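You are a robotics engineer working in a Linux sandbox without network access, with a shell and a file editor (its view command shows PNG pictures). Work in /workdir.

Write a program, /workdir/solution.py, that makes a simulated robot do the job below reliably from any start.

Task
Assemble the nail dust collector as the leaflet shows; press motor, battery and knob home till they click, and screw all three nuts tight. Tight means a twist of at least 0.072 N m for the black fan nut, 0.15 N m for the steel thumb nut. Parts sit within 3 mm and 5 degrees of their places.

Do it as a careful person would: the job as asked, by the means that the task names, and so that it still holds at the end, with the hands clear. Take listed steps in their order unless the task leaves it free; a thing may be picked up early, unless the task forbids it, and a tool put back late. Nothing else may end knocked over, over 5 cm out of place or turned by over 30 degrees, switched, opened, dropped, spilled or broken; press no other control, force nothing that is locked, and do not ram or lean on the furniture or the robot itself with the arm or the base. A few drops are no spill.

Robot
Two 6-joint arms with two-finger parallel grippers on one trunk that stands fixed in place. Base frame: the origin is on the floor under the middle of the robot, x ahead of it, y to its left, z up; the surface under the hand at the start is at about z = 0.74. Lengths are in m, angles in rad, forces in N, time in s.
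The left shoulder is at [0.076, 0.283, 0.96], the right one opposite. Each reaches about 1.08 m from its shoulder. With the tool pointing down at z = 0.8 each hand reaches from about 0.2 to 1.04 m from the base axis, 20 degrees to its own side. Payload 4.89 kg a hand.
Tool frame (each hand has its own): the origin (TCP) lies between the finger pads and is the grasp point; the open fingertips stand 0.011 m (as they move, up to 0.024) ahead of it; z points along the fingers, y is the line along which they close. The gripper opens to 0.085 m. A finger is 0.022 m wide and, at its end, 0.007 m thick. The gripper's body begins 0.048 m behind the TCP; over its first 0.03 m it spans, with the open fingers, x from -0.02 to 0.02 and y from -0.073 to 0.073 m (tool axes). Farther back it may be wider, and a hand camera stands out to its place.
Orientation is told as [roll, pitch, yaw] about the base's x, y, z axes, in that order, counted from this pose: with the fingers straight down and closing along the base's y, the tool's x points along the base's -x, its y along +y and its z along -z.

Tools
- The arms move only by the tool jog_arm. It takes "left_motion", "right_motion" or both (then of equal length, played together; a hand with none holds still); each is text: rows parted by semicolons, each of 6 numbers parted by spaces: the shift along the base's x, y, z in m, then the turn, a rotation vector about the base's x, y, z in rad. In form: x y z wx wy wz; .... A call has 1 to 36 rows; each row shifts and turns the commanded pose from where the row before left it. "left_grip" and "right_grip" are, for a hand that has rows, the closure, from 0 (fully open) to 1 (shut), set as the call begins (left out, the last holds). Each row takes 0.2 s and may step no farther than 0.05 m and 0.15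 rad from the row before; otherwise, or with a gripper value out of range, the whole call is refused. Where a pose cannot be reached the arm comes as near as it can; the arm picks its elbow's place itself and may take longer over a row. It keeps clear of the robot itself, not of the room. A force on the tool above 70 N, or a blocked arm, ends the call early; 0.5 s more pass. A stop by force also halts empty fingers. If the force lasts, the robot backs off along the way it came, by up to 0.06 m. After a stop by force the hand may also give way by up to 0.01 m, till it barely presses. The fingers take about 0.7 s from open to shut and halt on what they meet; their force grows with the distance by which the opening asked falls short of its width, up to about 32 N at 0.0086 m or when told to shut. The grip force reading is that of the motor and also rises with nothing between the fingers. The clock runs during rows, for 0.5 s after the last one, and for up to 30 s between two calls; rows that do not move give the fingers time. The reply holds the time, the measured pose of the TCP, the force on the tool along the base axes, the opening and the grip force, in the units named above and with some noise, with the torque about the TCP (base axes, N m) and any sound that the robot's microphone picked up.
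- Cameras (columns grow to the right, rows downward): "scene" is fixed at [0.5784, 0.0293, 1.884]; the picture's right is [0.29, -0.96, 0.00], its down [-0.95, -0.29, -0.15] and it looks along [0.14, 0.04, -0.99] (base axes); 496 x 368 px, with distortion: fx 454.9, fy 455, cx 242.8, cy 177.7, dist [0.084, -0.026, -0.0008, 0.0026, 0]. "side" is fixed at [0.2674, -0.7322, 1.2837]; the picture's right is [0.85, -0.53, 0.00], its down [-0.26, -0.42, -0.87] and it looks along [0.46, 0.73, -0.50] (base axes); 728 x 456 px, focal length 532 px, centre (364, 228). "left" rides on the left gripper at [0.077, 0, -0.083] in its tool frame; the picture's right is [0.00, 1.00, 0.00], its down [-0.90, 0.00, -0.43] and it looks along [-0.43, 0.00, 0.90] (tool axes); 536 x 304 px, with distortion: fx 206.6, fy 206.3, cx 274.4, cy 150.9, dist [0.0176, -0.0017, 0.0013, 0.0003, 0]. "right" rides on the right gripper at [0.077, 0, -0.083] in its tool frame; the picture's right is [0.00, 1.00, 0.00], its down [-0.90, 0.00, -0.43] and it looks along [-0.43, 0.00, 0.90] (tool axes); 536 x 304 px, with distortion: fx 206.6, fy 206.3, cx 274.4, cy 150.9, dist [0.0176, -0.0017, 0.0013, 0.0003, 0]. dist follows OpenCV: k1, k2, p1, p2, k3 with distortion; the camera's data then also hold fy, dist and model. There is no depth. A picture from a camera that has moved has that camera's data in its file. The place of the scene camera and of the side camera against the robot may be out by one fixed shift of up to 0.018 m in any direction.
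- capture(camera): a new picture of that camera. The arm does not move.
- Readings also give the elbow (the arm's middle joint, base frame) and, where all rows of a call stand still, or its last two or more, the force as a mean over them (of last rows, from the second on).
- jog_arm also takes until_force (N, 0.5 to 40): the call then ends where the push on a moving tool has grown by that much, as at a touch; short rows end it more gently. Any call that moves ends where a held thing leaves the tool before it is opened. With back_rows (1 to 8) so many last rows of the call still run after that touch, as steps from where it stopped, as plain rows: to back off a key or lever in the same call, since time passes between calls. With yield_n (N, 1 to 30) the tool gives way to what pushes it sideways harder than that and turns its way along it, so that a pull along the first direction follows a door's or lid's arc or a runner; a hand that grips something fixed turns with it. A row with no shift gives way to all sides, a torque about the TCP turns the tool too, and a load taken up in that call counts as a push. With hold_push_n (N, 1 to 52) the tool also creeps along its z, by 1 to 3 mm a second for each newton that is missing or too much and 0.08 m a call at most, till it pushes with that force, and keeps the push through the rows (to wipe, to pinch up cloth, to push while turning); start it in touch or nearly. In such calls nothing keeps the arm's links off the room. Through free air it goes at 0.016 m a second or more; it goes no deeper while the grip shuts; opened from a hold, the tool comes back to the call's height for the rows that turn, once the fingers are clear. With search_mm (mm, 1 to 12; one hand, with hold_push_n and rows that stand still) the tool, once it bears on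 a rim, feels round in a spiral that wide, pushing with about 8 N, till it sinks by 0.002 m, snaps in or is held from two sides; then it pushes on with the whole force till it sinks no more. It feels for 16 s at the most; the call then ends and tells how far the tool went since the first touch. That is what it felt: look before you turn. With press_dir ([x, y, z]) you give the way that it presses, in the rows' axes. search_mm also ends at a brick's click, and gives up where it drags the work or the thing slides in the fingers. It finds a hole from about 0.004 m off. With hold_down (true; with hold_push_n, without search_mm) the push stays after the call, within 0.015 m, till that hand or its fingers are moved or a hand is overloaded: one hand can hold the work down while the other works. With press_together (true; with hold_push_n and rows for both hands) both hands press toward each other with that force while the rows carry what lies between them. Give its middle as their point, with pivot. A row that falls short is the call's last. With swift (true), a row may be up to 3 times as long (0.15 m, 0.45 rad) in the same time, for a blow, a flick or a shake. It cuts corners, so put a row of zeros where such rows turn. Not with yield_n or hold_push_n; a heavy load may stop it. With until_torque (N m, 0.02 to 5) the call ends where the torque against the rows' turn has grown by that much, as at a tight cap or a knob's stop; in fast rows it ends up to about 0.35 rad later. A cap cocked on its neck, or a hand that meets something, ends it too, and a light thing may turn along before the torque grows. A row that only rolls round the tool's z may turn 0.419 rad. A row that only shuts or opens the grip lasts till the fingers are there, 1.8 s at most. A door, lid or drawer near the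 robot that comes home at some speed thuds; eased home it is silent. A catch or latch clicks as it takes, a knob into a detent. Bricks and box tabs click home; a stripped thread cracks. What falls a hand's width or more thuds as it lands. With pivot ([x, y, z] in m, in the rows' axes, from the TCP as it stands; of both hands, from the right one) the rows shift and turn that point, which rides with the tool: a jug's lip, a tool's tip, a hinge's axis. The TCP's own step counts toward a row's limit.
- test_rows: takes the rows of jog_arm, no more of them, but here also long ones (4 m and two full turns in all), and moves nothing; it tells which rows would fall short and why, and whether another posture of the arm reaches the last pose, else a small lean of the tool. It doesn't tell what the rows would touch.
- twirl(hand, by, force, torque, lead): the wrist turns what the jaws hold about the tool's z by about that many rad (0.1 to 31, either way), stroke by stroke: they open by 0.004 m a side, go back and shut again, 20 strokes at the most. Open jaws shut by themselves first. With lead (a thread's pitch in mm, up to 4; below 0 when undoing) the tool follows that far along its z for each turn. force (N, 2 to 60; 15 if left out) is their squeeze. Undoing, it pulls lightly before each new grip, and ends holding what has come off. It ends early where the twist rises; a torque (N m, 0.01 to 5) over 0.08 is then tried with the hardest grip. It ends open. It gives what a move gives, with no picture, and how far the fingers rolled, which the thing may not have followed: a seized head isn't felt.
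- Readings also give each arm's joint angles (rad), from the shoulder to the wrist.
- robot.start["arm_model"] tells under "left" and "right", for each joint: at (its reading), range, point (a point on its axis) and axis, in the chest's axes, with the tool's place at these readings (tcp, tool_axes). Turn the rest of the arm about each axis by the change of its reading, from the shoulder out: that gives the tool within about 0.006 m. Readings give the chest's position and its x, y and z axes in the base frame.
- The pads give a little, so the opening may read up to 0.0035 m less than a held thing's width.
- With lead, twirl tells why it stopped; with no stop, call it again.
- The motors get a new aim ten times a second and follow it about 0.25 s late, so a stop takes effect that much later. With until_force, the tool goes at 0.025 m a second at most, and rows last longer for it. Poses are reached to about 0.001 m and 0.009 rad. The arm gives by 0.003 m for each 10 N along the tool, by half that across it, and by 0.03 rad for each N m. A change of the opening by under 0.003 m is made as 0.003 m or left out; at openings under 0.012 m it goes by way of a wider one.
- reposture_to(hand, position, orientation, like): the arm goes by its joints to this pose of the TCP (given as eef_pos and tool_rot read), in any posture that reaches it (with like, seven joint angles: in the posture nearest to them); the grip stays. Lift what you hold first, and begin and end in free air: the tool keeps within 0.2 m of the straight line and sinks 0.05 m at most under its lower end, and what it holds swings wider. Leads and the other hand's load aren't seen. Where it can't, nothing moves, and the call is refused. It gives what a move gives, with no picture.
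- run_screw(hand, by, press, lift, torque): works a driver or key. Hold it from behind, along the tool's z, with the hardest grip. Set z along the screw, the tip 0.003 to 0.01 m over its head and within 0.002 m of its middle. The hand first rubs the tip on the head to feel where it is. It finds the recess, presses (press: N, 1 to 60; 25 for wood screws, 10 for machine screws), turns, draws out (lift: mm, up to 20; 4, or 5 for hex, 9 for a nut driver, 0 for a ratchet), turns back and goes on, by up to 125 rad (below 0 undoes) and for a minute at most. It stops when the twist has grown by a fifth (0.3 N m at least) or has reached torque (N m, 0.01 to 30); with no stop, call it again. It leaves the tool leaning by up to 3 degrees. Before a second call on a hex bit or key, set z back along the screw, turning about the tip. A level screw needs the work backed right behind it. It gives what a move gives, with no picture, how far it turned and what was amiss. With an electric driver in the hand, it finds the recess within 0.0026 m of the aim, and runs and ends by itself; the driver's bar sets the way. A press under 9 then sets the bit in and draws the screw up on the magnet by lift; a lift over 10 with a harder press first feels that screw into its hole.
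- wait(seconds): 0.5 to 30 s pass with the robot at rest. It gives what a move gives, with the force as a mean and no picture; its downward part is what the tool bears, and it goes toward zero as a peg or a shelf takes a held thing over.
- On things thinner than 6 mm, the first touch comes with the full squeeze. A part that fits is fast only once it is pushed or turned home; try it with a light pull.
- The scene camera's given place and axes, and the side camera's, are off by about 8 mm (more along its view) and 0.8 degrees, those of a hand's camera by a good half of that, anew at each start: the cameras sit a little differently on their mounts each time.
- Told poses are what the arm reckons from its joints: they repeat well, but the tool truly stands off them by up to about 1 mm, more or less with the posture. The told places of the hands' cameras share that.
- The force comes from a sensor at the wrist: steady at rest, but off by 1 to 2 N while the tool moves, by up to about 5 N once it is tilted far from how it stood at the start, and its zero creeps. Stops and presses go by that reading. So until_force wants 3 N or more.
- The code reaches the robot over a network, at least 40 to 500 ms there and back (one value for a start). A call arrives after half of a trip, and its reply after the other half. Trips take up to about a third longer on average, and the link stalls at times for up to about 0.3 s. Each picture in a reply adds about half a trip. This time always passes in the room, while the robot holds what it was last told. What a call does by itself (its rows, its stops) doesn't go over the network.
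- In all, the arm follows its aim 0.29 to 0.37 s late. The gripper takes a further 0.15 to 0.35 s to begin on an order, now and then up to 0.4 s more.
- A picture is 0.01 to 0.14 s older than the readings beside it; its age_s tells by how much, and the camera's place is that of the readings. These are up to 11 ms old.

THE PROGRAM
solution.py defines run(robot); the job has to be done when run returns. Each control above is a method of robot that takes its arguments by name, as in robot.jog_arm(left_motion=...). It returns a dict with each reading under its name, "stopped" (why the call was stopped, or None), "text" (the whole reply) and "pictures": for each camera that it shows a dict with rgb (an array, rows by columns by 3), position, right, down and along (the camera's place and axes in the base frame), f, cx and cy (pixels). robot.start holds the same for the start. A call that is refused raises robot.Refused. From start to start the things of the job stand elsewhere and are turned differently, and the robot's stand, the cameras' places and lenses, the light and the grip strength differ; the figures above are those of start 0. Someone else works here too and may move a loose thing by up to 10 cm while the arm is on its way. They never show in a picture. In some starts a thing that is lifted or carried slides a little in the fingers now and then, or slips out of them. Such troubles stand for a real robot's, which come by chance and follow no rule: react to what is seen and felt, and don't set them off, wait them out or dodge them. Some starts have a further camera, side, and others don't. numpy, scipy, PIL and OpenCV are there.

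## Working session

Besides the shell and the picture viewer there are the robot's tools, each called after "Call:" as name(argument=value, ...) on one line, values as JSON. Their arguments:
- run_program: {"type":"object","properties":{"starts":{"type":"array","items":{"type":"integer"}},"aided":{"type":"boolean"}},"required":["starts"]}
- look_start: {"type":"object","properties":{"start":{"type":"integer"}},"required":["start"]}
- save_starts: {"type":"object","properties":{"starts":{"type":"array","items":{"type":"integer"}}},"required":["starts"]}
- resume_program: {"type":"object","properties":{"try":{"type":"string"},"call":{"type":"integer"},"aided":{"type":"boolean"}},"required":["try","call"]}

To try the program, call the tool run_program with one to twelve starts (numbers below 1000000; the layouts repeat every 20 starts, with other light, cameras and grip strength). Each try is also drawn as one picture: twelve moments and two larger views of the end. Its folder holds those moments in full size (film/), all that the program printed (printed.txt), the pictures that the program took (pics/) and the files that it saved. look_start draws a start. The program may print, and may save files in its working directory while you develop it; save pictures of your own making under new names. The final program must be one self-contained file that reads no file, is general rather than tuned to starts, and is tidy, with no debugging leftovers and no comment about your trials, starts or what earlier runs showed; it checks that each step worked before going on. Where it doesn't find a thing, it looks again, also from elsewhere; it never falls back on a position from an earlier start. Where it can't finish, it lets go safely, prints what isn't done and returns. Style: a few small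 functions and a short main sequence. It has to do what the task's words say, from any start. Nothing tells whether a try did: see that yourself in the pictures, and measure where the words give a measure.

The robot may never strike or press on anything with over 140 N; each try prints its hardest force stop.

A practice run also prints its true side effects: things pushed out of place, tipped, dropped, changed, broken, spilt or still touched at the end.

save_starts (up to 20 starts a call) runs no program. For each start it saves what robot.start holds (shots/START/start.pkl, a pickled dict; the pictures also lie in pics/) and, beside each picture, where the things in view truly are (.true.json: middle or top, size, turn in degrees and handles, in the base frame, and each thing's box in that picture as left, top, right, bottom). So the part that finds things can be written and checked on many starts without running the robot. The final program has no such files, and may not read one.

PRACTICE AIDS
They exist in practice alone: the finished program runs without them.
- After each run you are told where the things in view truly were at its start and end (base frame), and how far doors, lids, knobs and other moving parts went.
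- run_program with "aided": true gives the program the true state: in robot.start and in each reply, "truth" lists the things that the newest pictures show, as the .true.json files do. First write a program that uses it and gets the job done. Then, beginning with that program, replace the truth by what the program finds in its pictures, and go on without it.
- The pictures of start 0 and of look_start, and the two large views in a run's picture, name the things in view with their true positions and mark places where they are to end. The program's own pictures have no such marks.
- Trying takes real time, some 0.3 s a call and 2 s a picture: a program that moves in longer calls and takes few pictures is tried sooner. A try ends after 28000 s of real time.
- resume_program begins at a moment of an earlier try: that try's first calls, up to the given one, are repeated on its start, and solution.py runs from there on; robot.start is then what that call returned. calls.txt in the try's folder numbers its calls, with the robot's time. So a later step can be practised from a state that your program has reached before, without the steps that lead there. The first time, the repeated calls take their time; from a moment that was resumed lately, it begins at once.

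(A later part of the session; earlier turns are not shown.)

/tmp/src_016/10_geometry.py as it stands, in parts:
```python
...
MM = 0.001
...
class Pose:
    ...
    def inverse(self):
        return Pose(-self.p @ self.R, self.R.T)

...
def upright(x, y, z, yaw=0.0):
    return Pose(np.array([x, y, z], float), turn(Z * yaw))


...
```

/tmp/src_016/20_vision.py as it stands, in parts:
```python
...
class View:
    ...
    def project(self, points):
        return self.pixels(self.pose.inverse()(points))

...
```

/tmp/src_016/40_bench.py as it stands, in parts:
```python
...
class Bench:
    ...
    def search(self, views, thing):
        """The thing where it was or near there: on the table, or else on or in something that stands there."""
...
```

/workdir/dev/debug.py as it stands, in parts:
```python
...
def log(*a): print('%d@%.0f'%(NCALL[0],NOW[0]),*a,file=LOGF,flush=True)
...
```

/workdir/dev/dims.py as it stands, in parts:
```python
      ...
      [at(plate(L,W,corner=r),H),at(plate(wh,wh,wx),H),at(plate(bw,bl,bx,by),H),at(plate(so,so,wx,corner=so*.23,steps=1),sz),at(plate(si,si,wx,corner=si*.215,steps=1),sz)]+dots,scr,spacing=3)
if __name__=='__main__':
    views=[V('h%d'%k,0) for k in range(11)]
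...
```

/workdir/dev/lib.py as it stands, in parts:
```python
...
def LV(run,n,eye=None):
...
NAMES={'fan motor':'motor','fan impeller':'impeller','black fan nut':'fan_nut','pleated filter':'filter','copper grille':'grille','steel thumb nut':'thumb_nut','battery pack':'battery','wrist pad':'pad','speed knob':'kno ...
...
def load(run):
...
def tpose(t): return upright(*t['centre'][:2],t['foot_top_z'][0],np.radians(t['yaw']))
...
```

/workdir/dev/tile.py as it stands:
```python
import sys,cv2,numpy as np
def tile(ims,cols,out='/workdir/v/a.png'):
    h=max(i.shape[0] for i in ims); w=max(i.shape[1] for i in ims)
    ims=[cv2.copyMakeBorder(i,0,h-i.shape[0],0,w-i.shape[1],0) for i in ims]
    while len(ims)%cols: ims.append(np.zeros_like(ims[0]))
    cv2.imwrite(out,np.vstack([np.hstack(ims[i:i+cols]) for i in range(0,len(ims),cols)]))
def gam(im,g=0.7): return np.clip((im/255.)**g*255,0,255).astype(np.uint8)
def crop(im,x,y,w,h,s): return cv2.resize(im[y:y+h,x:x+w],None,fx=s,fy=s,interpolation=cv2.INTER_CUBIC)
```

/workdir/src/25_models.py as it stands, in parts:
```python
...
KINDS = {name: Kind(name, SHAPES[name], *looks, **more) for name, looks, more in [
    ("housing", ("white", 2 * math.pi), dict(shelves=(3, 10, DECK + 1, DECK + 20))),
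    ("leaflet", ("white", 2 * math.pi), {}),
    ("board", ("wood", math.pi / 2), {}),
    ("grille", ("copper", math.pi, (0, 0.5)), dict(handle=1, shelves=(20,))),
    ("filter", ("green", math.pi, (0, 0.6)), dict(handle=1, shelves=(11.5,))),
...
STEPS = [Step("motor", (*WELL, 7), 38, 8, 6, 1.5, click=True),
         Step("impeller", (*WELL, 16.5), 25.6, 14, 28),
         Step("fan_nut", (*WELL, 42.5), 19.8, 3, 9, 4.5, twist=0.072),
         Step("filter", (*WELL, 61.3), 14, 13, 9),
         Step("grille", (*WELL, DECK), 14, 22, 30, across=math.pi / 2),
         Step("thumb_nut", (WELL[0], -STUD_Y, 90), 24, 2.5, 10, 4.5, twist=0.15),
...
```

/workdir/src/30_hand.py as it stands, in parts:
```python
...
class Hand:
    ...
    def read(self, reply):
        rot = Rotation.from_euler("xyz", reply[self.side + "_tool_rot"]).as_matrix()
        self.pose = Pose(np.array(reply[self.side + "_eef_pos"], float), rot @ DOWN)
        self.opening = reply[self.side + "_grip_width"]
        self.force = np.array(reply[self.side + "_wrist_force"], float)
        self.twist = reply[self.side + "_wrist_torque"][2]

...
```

```bash
cd /workdir && W=170 ./stp 017_start20 2 | head -40; echo; W=170 ./stp 017_start24 2 | head -30; echo; W=170 ./stp 017_start24 3 | head -50; echo; W=190 ./stp 017_start30 1 | head -50
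```

```text
118@227 install =========== impeller
128@243 search -> impeller [785.1 263.6 748. ] y0.6 t0.0 s0.75 v43
128@243 inspect -> left impeller [785.1 263.6 748. ] y0.6 t0.0 s0.75 v43
128@243 best_grasp -> price 0 sq 1 wall 194 str 633 [785.1 263.6 785.7] head 0.01 tilt 0.00 w26 o42 room {} v43
133@252 l feel{6} [784.9 263.2 785.8] yaw 0.01 F [ 0.6 -0.9 0.2] T [12. 8. 4.] w 42.3 ff 0 
135@255 take -> w 25.6 held [ -0. 0. -38.2] y0.0 t0.0 v44
139@263 DROP impeller 11/14 over [-59.5 -0.6 114.6]
139@263 TROUBLE the impeller was dropped impeller [741.9 90.8 854.6] y-13.3 t0.0 s0.00
144@270 refit_housing -> True [727.4 33.1 740. ] y-104.8 t0.0 ['0.71', '0.72'] v46
150@282 search -> impeller [741.5 90.3 854.6] y-13.4 t1.2 s0.18 v49
156@299 search -> impeller [741.3 90.7 748. ] y-13.4 t0.0 s0.19 v52
162@320 search -> impeller [742. 90.1 748. ] y-12.6 t0.0 s0.18 v55
168@335 search -> impeller [741.5 91.1 748. ] y-13.9 t0.0 s0.16 v58
168@335 inspect -> left None v58
193@373 take_stock -> leaflet [871.3 128.8 740. ] y-88.8 t0.0 s0.45
 board [ 722.4 -252.1 740. ] y0.0 t0.0 s0.62
 board [722.4 331.2 740. ] y-0.1 t0.0 s0.70
 grille [ 763.1 -200.4 748. ] y90.0 t0.0 s0.71
 filter [861.8 454. 747. ] y50.6 t6.0 s0.65
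 pad [ 791.8 -348.4 747.9] y149.0 t14.9 s0.48
 battery [ 586.2 -384.8 746.8] y169.3 t24.7 s0.73
 knob [648.5 228. 748. ] y0.7 t0.0 s0.73
 fan_nut [712.8 405.3 748. ] y-0.8 t0.0 s0.77
 thumb_nut [ 605.4 -310.8 748. ] y-0.2 t0.0 s0.75
 thumb_nut [ 647. -262.2 748. ] y143.4 t0.0 s0.67 v70
202@391 search -> impeller [727.3 34.3 740. ] y-107.1 t0.0 s0.08 v73
210@422 search -> impeller [728.9 32.1 740. ] y-104.3 t0.0 s0.12 v76
216@443 search -> impeller [726.3 32.9 740. ] y-104.8 t0.0 s0.05 v79
224@466 search -> impeller [727.8 34.1 740. ] y-106.2 t0.0 s0.08 v82
224@466 inspect -> left None v82
249@546 take_stock -> leaflet [871.3 128.8 740. ] y-88.8 t0.0 s0.45
 board [ 722.4 -252.1 740. ] y0.0 t0.0 s0.62
 board [722.4 331.2 740. ] y-0.1 t0.0 s0.70
 grille [ 763. -200.8 748. ] y89.9 t0.0 s0.72
 filter [861.7 453.9 747.3] y50.6 t5.1 s0.61
 pad [ 789.9 -346.9 748. ] y149.4 t0.0 s0.46
 battery [ 586.3 -383.8 747.5] y169.6 t24.7 s0.70
 knob [648.6 227.9 748. ] y-0.4 t0.0 s0.67
 fan_nut [712.9 405.4 748. ] y-0.2 t0.0 s0.80
 thumb_nut [ 647. -262.5 748. ] y-0.3 t0.0 s0.72

147@252 install =========== impeller
157@266 search -> impeller [684.4 213.7 748. ] y45.5 t0.0 s0.74 v52
157@266 inspect -> left impeller [684.4 213.7 748. ] y45.5 t0.0 s0.74 v52
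157@266 best_grasp -> price 0 sq 1 wall 189 str 548 [684.4 213.7 785.7] head 0.01 tilt 0.00 w26 o42 room {} v52
162@274 l feel{6} [684.5 214.4 785.5] yaw 0.00 F [0.1 0.3 0.7] T [-4. 1. 2.] w 42.3 ff 0 
164@277 take -> w 25.7 held [ -0.2 0. -37.7] y45.0 t0.0 v53
168@285 DROP impeller 7/14 over [-121. 41. 115.]
168@285 TROUBLE the impeller was dropped impeller [636.6 117.6 855. ] y46.2 t0.2 s0.00
173@292 refit_housing -> True [598.4 -4.4 740. ] y-88.5 t0.0 ['0.68', '0.79'] v55
181@302 search -> impeller [636.6 117.6 748. ] y45.5 t0.0 s0.17 v58
189@320 search -> impeller [636.9 117. 748. ] y45.6 t0.0 s0.17 v61
196@332 search -> impeller [636.8 117.2 748. ] y46.0 t0.0 s0.17 v64
204@347 search -> impeller [636. 118.5 748. ] y46.1 t0.0 s0.17 v67
204@347 inspect -> left None v67
230@388 take_stock -> leaflet [780.2 -26.9 740. ] y-90.2 t0.0 s0.47
 board [ 622.2 -301.8 740. ] y0.1 t0.0 s0.64
 board [622.6 282.5 740. ] y0.1 t0.0 s0.65
 grille [ 662.5 -250.1 748. ] y89.9 t0.0 s0.74
 filter [760.2 371.4 747.7] y40.6 t4.9 s0.68
 impeller [638.4 114.9 748. ] y26.8 t0.0 s0.26
 pad [ 639.6 -418.9 748. ] y161.6 t0.0 s0.57
 battery [ 536.5 -219.9 748. ] y9.9 t0.0 s0.86
 knob [612.5 341.5 748. ] y0.3 t0.0 s0.66
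 fan_nut [588.1 222. 748. ] y-130.8 t0.0 s0.81
 thumb_nut [ 437.6 -290.3 740. ] y-0.4 t0.0 s0.79
 thumb_nut [ 530.4 -328.9 748. ] y1.0 t0.0 s0.79 v79
239@431 search -> impeller [637.9 115.2 748. ] y28.9 t0.0 s0.18 v82
247@453 search -> impeller [637.6 114.8 748. ] y25.6 t0.0 s0.16 v85
255@497 search -> impeller [638.3 115.5 748. ] y27.1 t0.0 s0.16 v88
263@517 search -> impeller [638. 114.6 748. ] y27.8 t0.0 s0.15 v91

351@710 install =========== fan_nut
355@715 refit_housing -> True [598.4 -4.3 740. ] y-88.5 t0.0 ['0.67', '0.79'] v132
365@733 search -> fan_nut [588.6 222.1 748. ] y-0.9 t0.0 s0.80 v135
365@733 inspect -> left fan_nut [588.6 222.1 748. ] y-0.9 t0.0 s0.80 v135
365@733 best_grasp -> price 5 sq 1 wall 180 str 452 [588.6 222.1 774.8] head -0.02 tilt 0.00 w20 o36 room {'board': 4.0} v135
370@742 l feel{6} [588.5 221.9 774.6] yaw -0.01 F [ 0.1 -0.8 0.3] T [10. 2. 2.] w 36.4 ff 0 
372@746 take -> w 19.6 held [ 0.2 0. -26.6] y0.0 t0.0 v136
376@756 DROP fan_nut 16/18 over [-42.7 0.2 112.7]
376@756 TROUBLE the fan_nut was dropped fan_nut [597.5 38.4 852.7] y134.6 t0.3 s0.00
382@767 refit_housing -> True [598.6 -4.6 740. ] y-88.5 t0.0 ['0.66', '0.78'] v138
388@779 search -> fan_nut [601.8 37.8 758.8] y174.4 t38.0 s0.54 v141
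388@779 inspect -> left fan_nut [601.8 37.8 758.8] y174.4 t38.0 s0.54 v141
388@779 best_grasp -> price 212 sq 0 wall 344 str 523 [601.8 37. 789.1] head -0.05 tilt 0.15 w19 o35 room {'housing': -0.1} v141
393@794 l feel{6} [602.2 37.1 790.1] yaw -0.05 F [-0.1 -0.6 0.5] T [ 7. -1. 4.] w 35.2 ff 0 
396@801 TROUBLE the fan_nut was missed
403@813 refit_housing -> True [598.5 -4.3 740. ] y-88.5 t0.0 ['0.69', '0.80'] v144
409@827 search -> fan_nut [601.7 38.2 759. ] y174.1 t39.5 s0.60 v147
409@827 inspect -> left fan_nut [601.7 38.2 759. ] y174.1 t39.5 s0.60 v147
409@827 best_grasp -> price 198 sq 0 wall 357 str 492 [596.6 37.7 789.7] head 0.14 tilt 0.35 w19 o35 room {'housing': -0.0} v147
414@844 l feel{6} [596.2 37.6 789.8] yaw 0.14 F [-0.6 -0.8 0.3] T [ 9. -7. 7.] w 35.5 ff 0 
417@851 TROUBLE the fan_nut was missed
424@863 refit_housing -> True [598.5 -4.3 740. ] y-88.5 t0.0 ['0.61', '0.79'] v150
430@882 search -> fan_nut [593.5 36.5 758.1] y26.4 t34.1 s0.53 v153
430@882 inspect -> left fan_nut [593.5 36.5 758.1] y26.4 t34.1 s0.53 v153
430@882 best_grasp -> price 221 sq 0 wall 346 str 555 [590.5 37.8 788.2] head -0.00 tilt 0.05 w19 o35 room {'housing': -0.2} v153
435@899 l feel{6} [590.3 38.7 789. ] yaw -0.01 F [ 0. -0.3 0.6] T [4. 0. 1.] w 34.8 ff 0 
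438@905 TROUBLE the fan_nut was missed
466@949 take_stock -> leaflet [780.2 -26.9 740. ] y-90.2 t0.0 s0.47
 board [ 622.2 -301.8 740. ] y0.1 t0.0 s0.64
 board [622.6 282.5 740. ] y0.1 t0.0 s0.65
 grille [ 662.1 -250.3 748. ] y89.9 t0.0 s0.74
 filter [760. 371.6 747.5] y40.7 t5.0 s0.68
 pad [ 639.9 -419.3 748. ] y-18.8 t0.0 s0.57
 battery [ 536.5 -220.1 748. ] y9.9 t0.0 s0.86
 knob [612.4 341.6 748. ] y0.1 t0.0 s0.66
 fan_nut [686.1 29.8 757.7] y1.0 t81.7 s0.46
 thumb_nut [ 437.7 -290.5 740. ] y-0.8 t0.0 s0.78
 thumb_nut [ 530.4 -329.3 748. ] y1.1 t0.0 s0.80 v166
471@1049 refit_housing -> True [598.3 -3.9 740. ] y-88.5 t0.0 ['0.67', '0.79'] v168
478@1065 search -> fan_nut [595.3 79.1 755.8] y73.9 t86.6 s0.59 v171
486@1083 search -> fan_nut [595.9 79.1 758.4] y69.1 t99.2 s0.59 v174
486@1083 inspect -> left fan_nut [595.9 79.1 758.4] y69.1 t99.2 s0.59 v174
486@1083 best_grasp -> price 218 sq 0 wall 367 str 547 [594.1 72.7 778.4] head -1.85 tilt 0.25 w19 o27 room {'housing': 0.9} v174
492@1100 l feel{6} [594.3 72.5 779.5] yaw -1.84 F [-0.1 -1.6 1.9] T [15. -1. 2.] w 27.2 ff 0 
494@1104 take -> w 19.6 held [ -1.3 -0. -22.2] y175.8 t113.5 v175
494@1104 set_down left
494@1104 free_spot -> [388. -3.9 740. ] v175
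498@1116 l feel{4} [400.7 -24.2 764.2] yaw -1.00 F [ 1.1 -1.5 2.2] T [ 6. 4. -2.] w 19.6 ff 30 r13 touch
507@1136 refit_housing -> True [597.8 -4.5 740. ] y-88.6 t0.0 ['0.75', '0.81'] v177
517@1153 search -> fan_nut [385.8 -3. 751.4] y119.1 t95.1 s0.64 v180

63@90 install =========== motor
73@120 search -> motor [570.2 346.7 748. ] y37.5 t0.0 s0.71 v30
73@120 inspect -> left motor [570.2 346.7 748. ] y37.5 t0.0 s0.71 v30
73@120 best_grasp -> price 1 sq 1 wall 77 str 402 [570.2 346.7 778.7] head 0.65 tilt 0.00 w38 o54 room {} v30
78@127 l feel{6} [570.7 346.4 778.4] yaw 0.65 F [0.3 0.3 0.5] T [-2. 5. 0.] w 54.4 ff 0 
80@130 take -> w 38.0 held [ -0.2 0. -30.6] y0.0 t0.0 v31
84@138 DROP motor 9/20 over [-183.4 -33.3 70.4]
84@138 TROUBLE the motor was dropped motor [603.6 166.4 810.4] y15.1 t0.3 s0.00
91@148 refit_housing -> True [628.6 -18.3 740. ] y-92.7 t0.0 ['0.67', '0.83'] v33
101@162 search -> motor [601.7 121. 765.6] y-24.5 t123.1 s0.63 v36
109@175 search -> motor [601.8 120.9 765.6] y-22.2 t123.1 s0.53 v39
109@175 inspect -> left motor [601.8 120.9 765.6] y-22.2 t123.1 s0.53 v39
109@175 best_grasp -> price 756 sq 0 wall 334 str 694 [617.7 114.4 781.7] head -0.39 tilt 0.65 w38 o46 room {'housing': -4.7} v39
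114@200 l feel{6} [636.4 99.2 818.1] yaw -0.41 F [ 0. 2.2 -0.6] T [-21. 7. 16.] w 46.8 ff 0 r3 touch
114@200 TROUBLE the motor can't be reached: the fingers met something
121@212 refit_housing -> True [627.9 -18.8 740. ] y-93.5 t0.0 ['0.42', '0.51'] v42
129@224 search -> motor [602.1 127.5 765.8] y-18.5 t123.4 s0.48 v45
129@224 inspect -> left motor [602.1 127.5 765.8] y-18.5 t123.4 s0.48 v45
129@224 best_grasp -> price 730 sq 0 wall 297 str 631 [609.7 125.1 782.7] head -0.30 tilt 0.45 w38 o54 room {'housing': -4.2} v45
134@247 l feel{6} [627.5 118.4 823.2] yaw -0.30 F [0.4 0.9 5.6] T [-35. 10. 9.] w 54.8 ff 2 r3 touch
134@247 TROUBLE the motor can't be reached: the fingers met something
141@257 refit_housing -> True [627.9 -18.4 740. ] y-93.5 t0.0 ['0.44', '0.53'] v48
147@266 search -> motor [601.8 127.3 765.5] y-16.5 t123.2 s0.58 v51
147@266 inspect -> left motor [601.8 127.3 765.5] y-16.5 t123.2 s0.58 v51
147@266 best_grasp -> price 727 sq 0 wall 329 str 741 [622.1 121.2 779.1] head -0.29 tilt 0.85 w38 o46 room {'housing': -4.6, 'board': 8.6} v51
152@293 l feel{6} [641.4 110.8 803.3] yaw -0.29 F [ 0.4 3.3 -0.6] T [-26. 11. 33.] w 48.0 ff 0 r3 touch
152@293 TROUBLE the motor can't be reached: the fingers met something
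180@328 take_stock -> leaflet [784.7 -22.5 740. ] y-89.8 t0.0 s0.47
 board [ 622.7 -301.6 740. ] y90.2 t0.0 s0.66
 board [621.5 281.8 740. ] y0.1 t0.0 s0.68
 grille [ 661.9 -249.8 748. ] y90.0 t0.0 s0.73
 filter [746.6 382.3 748. ] y116.2 t0.0 s0.79
 impeller [560.7 252.4 748. ] y25.1 t0.0 s0.80
 pad [ 749.4 -403.4 745.5] y22.0 t8.8 s0.44
 battery [ 430.2 -237.3 740. ] y84.0 t0.0 s0.86
 motor [609.6 159.3 767.8] y34.5 t128.1 s0.69
 knob [627.8 342.1 748. ] y0.4 t0.0 s0.73
 fan_nut [624.6 413.5 748. ] y-0.4 t0.0 s0.80
 thumb_nut [ 451.8 -456.1 740. ] y0.2 t0.0 s0.84
 thumb_nut [ 546.3 -251.9 748. ] y2.3 t0.0 s0.74 v64
185@360 refit_housing -> False [627.9 -18.4 740. ] y-93.5 t0.0 ['0.07', '0.11'] v66
191@370 find_housing -> housing [625.3 12.9 740. ] y-99.4 t0.0 s0.88 v69
195@382 refit_housing -> True [625.5 12.8 740. ] y-99.4 t0.0 ['0.70', '0.81'] v71
203@395 search -> motor [609.4 159.5 768.1] y36.6 t127.5 s0.59 v74
203@395 inspect -> left motor [609.4 159.5 768.1] y36.6 t127.5 s0.59 v74
203@395 best_grasp -> price 762 sq 0 wall 315 str 678 [620.9 153.7 778.5] head -0.54 tilt 0.65 w42 o58 room {'housing': -4.7, 'board': 8.5} v74
208@436 l feel{6} [636.9 136.2 815.3] yaw -0.57 F [ 0.8 -0.6 4.5] T [-36. 22. 23.] w 56.8 ff 2 r3 touch
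208@436 TROUBLE the motor can't be reached: the fingers met something
215@449 refit_housing -> True [624.8 13. 740. ] y-99.9 t0.0 ['0.43', '0.48'] v77
223@463 search -> motor [610.6 162.7 768.2] y29.5 t127.6 s0.65 v80
```

```bash
cd /workdir && cat > dev/dsum.py <<'E'
from lib import *
import re
for run in sorted(sum([glob.glob('/workdir/runs/%s_*'%a) for a in sys.argv[1:]],[])):
    txt=open(run+'/log.txt').read(); parts=re.split(r'(?=\n\d+@\d+ install =====)',txt)[1:]
    for i,p in enumerate(parts):
        m=re.search(r'(\d+)@(\d+) DROP (\w+) (\S+) over \[(.*?)\]',p)
        if not m: continue
        name=m.group(3); after=p[m.end():]; vs=[int(x) for x in re.findall(r' v(\d+) cpu',after)]
        tr=None; H=None
        for n in range(vs[0]-1,vs[0]+6) if vs else ():
            f=run+'/view%03d.pkl'%n
            if not os.path.exists(f): break
            d=pickle.load(open(f,'rb'))
            H=next((tpose(t) for t in d['truth'] if NAMES.get(t['name'])=='housing'),H)
            c=[t for t in d['truth'] if NAMES.get(t['name'])==name]
            if c and H and tr is None:
                over=H(np.array(m.group(5).split(),float)*MM); c=min(c,key=lambda t:np.linalg.norm(t['centre'][:2]-over[:2])); tr='%s t%d v%d'%((H.inverse()(c['centre'])*1e3).round(),c['tilt'],n)
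        end=int(re.findall(r'\d+@(\d+) ',p)[-1])
        res='FAILED' if 'FAILED' in p else 'ok' if 'in_place ->' in p else 'cut'
        print(run[-2:],'%-9s'%name,'over',np.array(m.group(5).split(),float).round(),'->',tr,res,end-int(m.group(2)),'D'*after.count('set_down'),'!'*(after.count('TROUBLE')-1))
E
./py dev/dsum.py 017 | sort -k2,2 -s
```

```text
24 battery   over [163. -34. 116.] -> [158. -37.  28.] t12 v252 ok 136 D 
20 fan_nut   over [-182.  -48.   22.] -> [-200.  -55.   15.] t0 v114 ok 102  
21 fan_nut   over [-56.  -4. 113.] -> [-73. -11.  35.] t0 v58 FAILED 415  !!!!
22 fan_nut   over [-168.   -6.   63.] -> [-182.   -5.   15.] t0 v69 ok 135  
24 fan_nut   over [-43.   0. 113.] -> [-90.   1.  17.] t90 v137 FAILED 406 D !!!!
26 fan_nut   over [-82. -11. 112.] -> [-87. -47.  14.] t0 v58 FAILED 417  !!!!!
30 fan_nut   over [-62.  -4. 113.] -> [-41.  -1.  17.] t90 v143 FAILED 401 DDDDDDD !!!
31 fan_nut   over [-130.    0.  113.] -> [-134.    1.    7.] t0 v64 ok 213 D !
34 fan_nut   over [-62.  -1. 113.] -> [-87.  39.  14.] t180 v67 FAILED 414  !!!!
39 fan_nut   over [-60.  -4. 113.] -> [-90. -22.  23.] t67 v58 cut 34  
20 filter    over [-42.  -0. 114.] -> [-39.  -1.  89.] t12 v128 FAILED 406 DD !!!!
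21 filter    over [-210.   14.   27.] -> [-237.   18.   20.] t0 v127 ok 76  
22 filter    over [-135.   11.  114.] -> [-166.   18.   50.] t32 v82 ok 166 D 
24 filter    over [-91.  26. 115.] -> [-145.   35.   63.] t33 v188 ok 202 D 
26 filter    over [-43.   0. 114.] -> [-58.   1.  78.] t5 v118 ok 77  
30 filter    over [-177.   21.  114.] -> [-192.   40.   20.] t0 v186 FAILED 417 DDD !!!
31 filter    over [-116.   19.  114.] -> [-155.   11.   54.] t36 v91 ok 174 D 
33 filter    over [-39. -16. 114.] -> [-43. -16.  82.] t37 v148 cut 8  
34 filter    over [-129.  -11.  116.] -> [-175.   14.   20.] t0 v133 ok 83  
20 grille    over [ -7.  12. 114.] -> [15. 22. 98.] t7 v161 FAILED 395  !
21 grille    over [ 42.  33. 114.] -> [70. 55. 81.] t14 v142 cut 8  
22 grille    over [ 28.  18. 114.] -> [138.  76.  62.] t24 v104 cut 20  
24 grille    over [ 91.  27. 114.] -> [160.  40.  58.] t25 v210 ok 143  
26 grille    over [  8.  14. 114.] -> [33. 25. 96.] t6 v133 cut 9  
30 grille    over [ -3.   9. 114.] -> [22. 13. 87.] t0 v218 FAILED 407 DD !!
31 grille    over [-41.   1. 114.] -> [-12.   5. 108.] t19 v113 cut 14  
34 grille    over [169.  40. 114.] -> [194.  45.  59.] t19 v151 cut 9  
20 impeller  over [-60.  -1. 115.] -> [-67.  -8.  62.] t31 v45 FAILED 414  !
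21 impeller  over [-152.    2.  114.] -> [-168.   -2.   20.] t8 v45 ok 60  
22 impeller  over [-182.   48.   95.] -> [-183.   51.   20.] t8 v56 ok 63  
23 impeller  over [-80.   7. 114.] -> [-61.   5.  49.] t124 v62 cut 78  
24 impeller  over [-121.   41.  115.] -> [-149.   36.   60.] t68 v54 FAILED 423  !
26 impeller  over [-167.   43.  114.] -> [-189.   48.   21.] t0 v45 ok 63  
30 impeller  over [-181.  -82.   97.] -> [-176.  -90.   21.] t0 v93 FAILED 404 DD !!!!
31 impeller  over [-150.   62.  115.] -> [-165.   70.   19.] t7 v45 ok 119  !
33 impeller  over [-60.   3. 114.] -> [-67.  -3.  62.] t32 v56 ok 157 D 
34 impeller  over [-164.   50.  115.] -> [-183.   61.   21.] t0 v45 ok 111  !
39 impeller  over [-174.   18.  115.] -> [-179.   18.   21.] t0 v45 ok 58  
24 knob      over [ -27. -156.   37.] -> [ -70. -160.    8.] t0 v288 ok 90  
20 motor     over [-141.  -65.  114.] -> [-165.  -81.   30.] t0 v32 ok 62  
21 motor     over [-179.  -63.   70.] -> [-194.  -68.   30.] t0 v32 ok 67  
22 motor     over [-42.  -0. 114.] -> [-62. -28.  33.] t11 v32 ok 168 D 
23 motor     over [-128.  -27.  114.] -> [-141.  -24.   22.] t0 v32 ok 111 D 
24 motor     over [-165.  -18.   98.] -> [-180.  -23.   30.] t0 v32 ok 107  !
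26 motor     over [-184.  -28.   64.] -> [-201.  -32.   30.] t0 v32 ok 69  
30 motor     over [-183.  -33.   70.] -> [-131.  -17.   13.] t121 v32 FAILED 412  !!!!!!
31 motor     over [-270.  -27.   38.] -> [-289.  -28.   30.] t0 v32 ok 68  
33 motor     over [-207.  -52.   48.] -> [-241.  -57.   37.] t34 v32 ok 153 D 
34 motor     over [-138.  -14.  114.] -> [-158.  -15.   30.] t0 v32 ok 62  
36 motor     over [-154.  -40.  114.] -> [-133.    3.   13.] t121 v32 cut 249 D 
39 motor     over [-148.  -47.  114.] -> [-168.  -56.   30.] t0 v32 ok 60  
24 pad       over [244.  28.  22.] -> [256.  24.  22.] t0 v273 ok 78  
20 thumb_nut over [160. -51.  60.] -> [178. -50.  14.] t0 v225 ok 81  
20 thumb_nut over [ -5.  64. 118.] -> [ 17.  60. 112.] t5 v238 FAILED 407  !
24 thumb_nut over [ 248. -195.   28.] -> [ 277. -199.    7.] t0 v226 ok 76  
24 thumb_nut over [ 65.  -7. 117.] -> [ 79. -21.  77.] t0 v239 ok 68  
```

```bash
cd /workdir && cat > dev/cases.py <<'E'
from lib import *
import re
def cases(*batches):
    """(run, name, view numbers, truth, housing pose, steps done, guess) for each search after a drop"""
    out=[]
    for run in sorted(sum([glob.glob('/workdir/runs/%s_*'%a) for a in batches],[])):
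        txt=open(run+'/log.txt').read(); parts=re.split(r'(?=\n\d+@\d+ install =====)',txt)[1:]
        for i,p in enumerate(parts):
            m=re.search(r'TROUBLE the (\w+) was dropped \w+ \[(.*?)\] y(\S+)',p)
            if not m: continue
            name=m.group(1); guess=upright(*np.array(m.group(2).split(),float)*MM,np.radians(float(m.group(3))))
            vs=[int(x) for x in re.findall(r'search -> .* v(\d+) cpu',p[m.end():])][:2]
            if not vs:
                r=re.findall(r'refit_housing -> .* v(\d+) cpu',p[m.end():]); vs=[int(r[0])+3] if r and os.path.exists(run+'/view%03d.pkl'%(int(r[0])+3)) else []
            for k,n in enumerate(vs):
                if k and 'TROUBLE' in p[m.end():].split(' v%d cpu'%n)[0] or k and 'take ->' in p[m.end():].split(' v%d cpu'%n)[0]: break
                T=[t for j in range(n-2,n+1) for t in pickle.load(open(run+'/view%03d.pkl'%j,'rb'))['truth']]
                c=[t for t in T if NAMES.get(t['name'])==name]; H=[t for t in T if NAMES.get(t['name'])=='housing']
                if not c or not H: continue
                c=min(c,key=lambda t:np.linalg.norm(t['centre'][:2]-guess.p[:2]))
                done=[s for j,s in enumerate(STEPS[:i]) if 'FAILED' not in parts[j]]
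                out.append((os.path.basename(run),name,[n-2,n-1,n],c,tpose(H[-1]),done,guess))
    return out
def views_of(run,ns):
    eye=None; vs=[]
    for n in ns: v=LV(run,n,eye); eye=v.eye; vs.append(v)
    return vs
if __name__=='__main__':
    C=cases(*sys.argv[1:]); pickle.dump([(r,n,ns,c,(H.p,H.R),[STEPS.index(s) for s in d],(g.p,g.R)) for r,n,ns,c,H,d,g in C],open('/tmp/cases.pkl','wb')); print(len(C))
    ims=[]; seen=set()
    for run,name,ns,c,H,done,g in C:
        h=H.inverse()(c['centre'])
        if (run,name) in seen or not(abs(h[0])<.165 and abs(h[1])<.12) or (c['tilt']<3 and c['centre'][2]<.772 and abs(h[0])>.112): continue
        seen.add((run,name)); v=views_of(run,ns)[2]; px=v.project(np.array([c['centre']]))[0].astype(int); half=110 if KINDS[name].shape.radius>.04 else 55
        im=cv2.copyMakeBorder(gam(v.rgb[:,:,::-1]),300,300,300,300,0); im=cv2.resize(im[px[1]+300-half:px[1]+300+half,px[0]+300-half:px[0]+300+half],(240,240),interpolation=cv2.INTER_CUBIC)
        cv2.putText(im,'%s %s t%d'%(run[-2:],name,c['tilt']),(3,14),0,.5,(0,0,255),1); ims.append((name,im))
    tile([i for _,i in sorted(ims,key=lambda x:x[0])],6)
E
OMP_NUM_THREADS=1 ./py dev/cases.py 017
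```

```text
77
```

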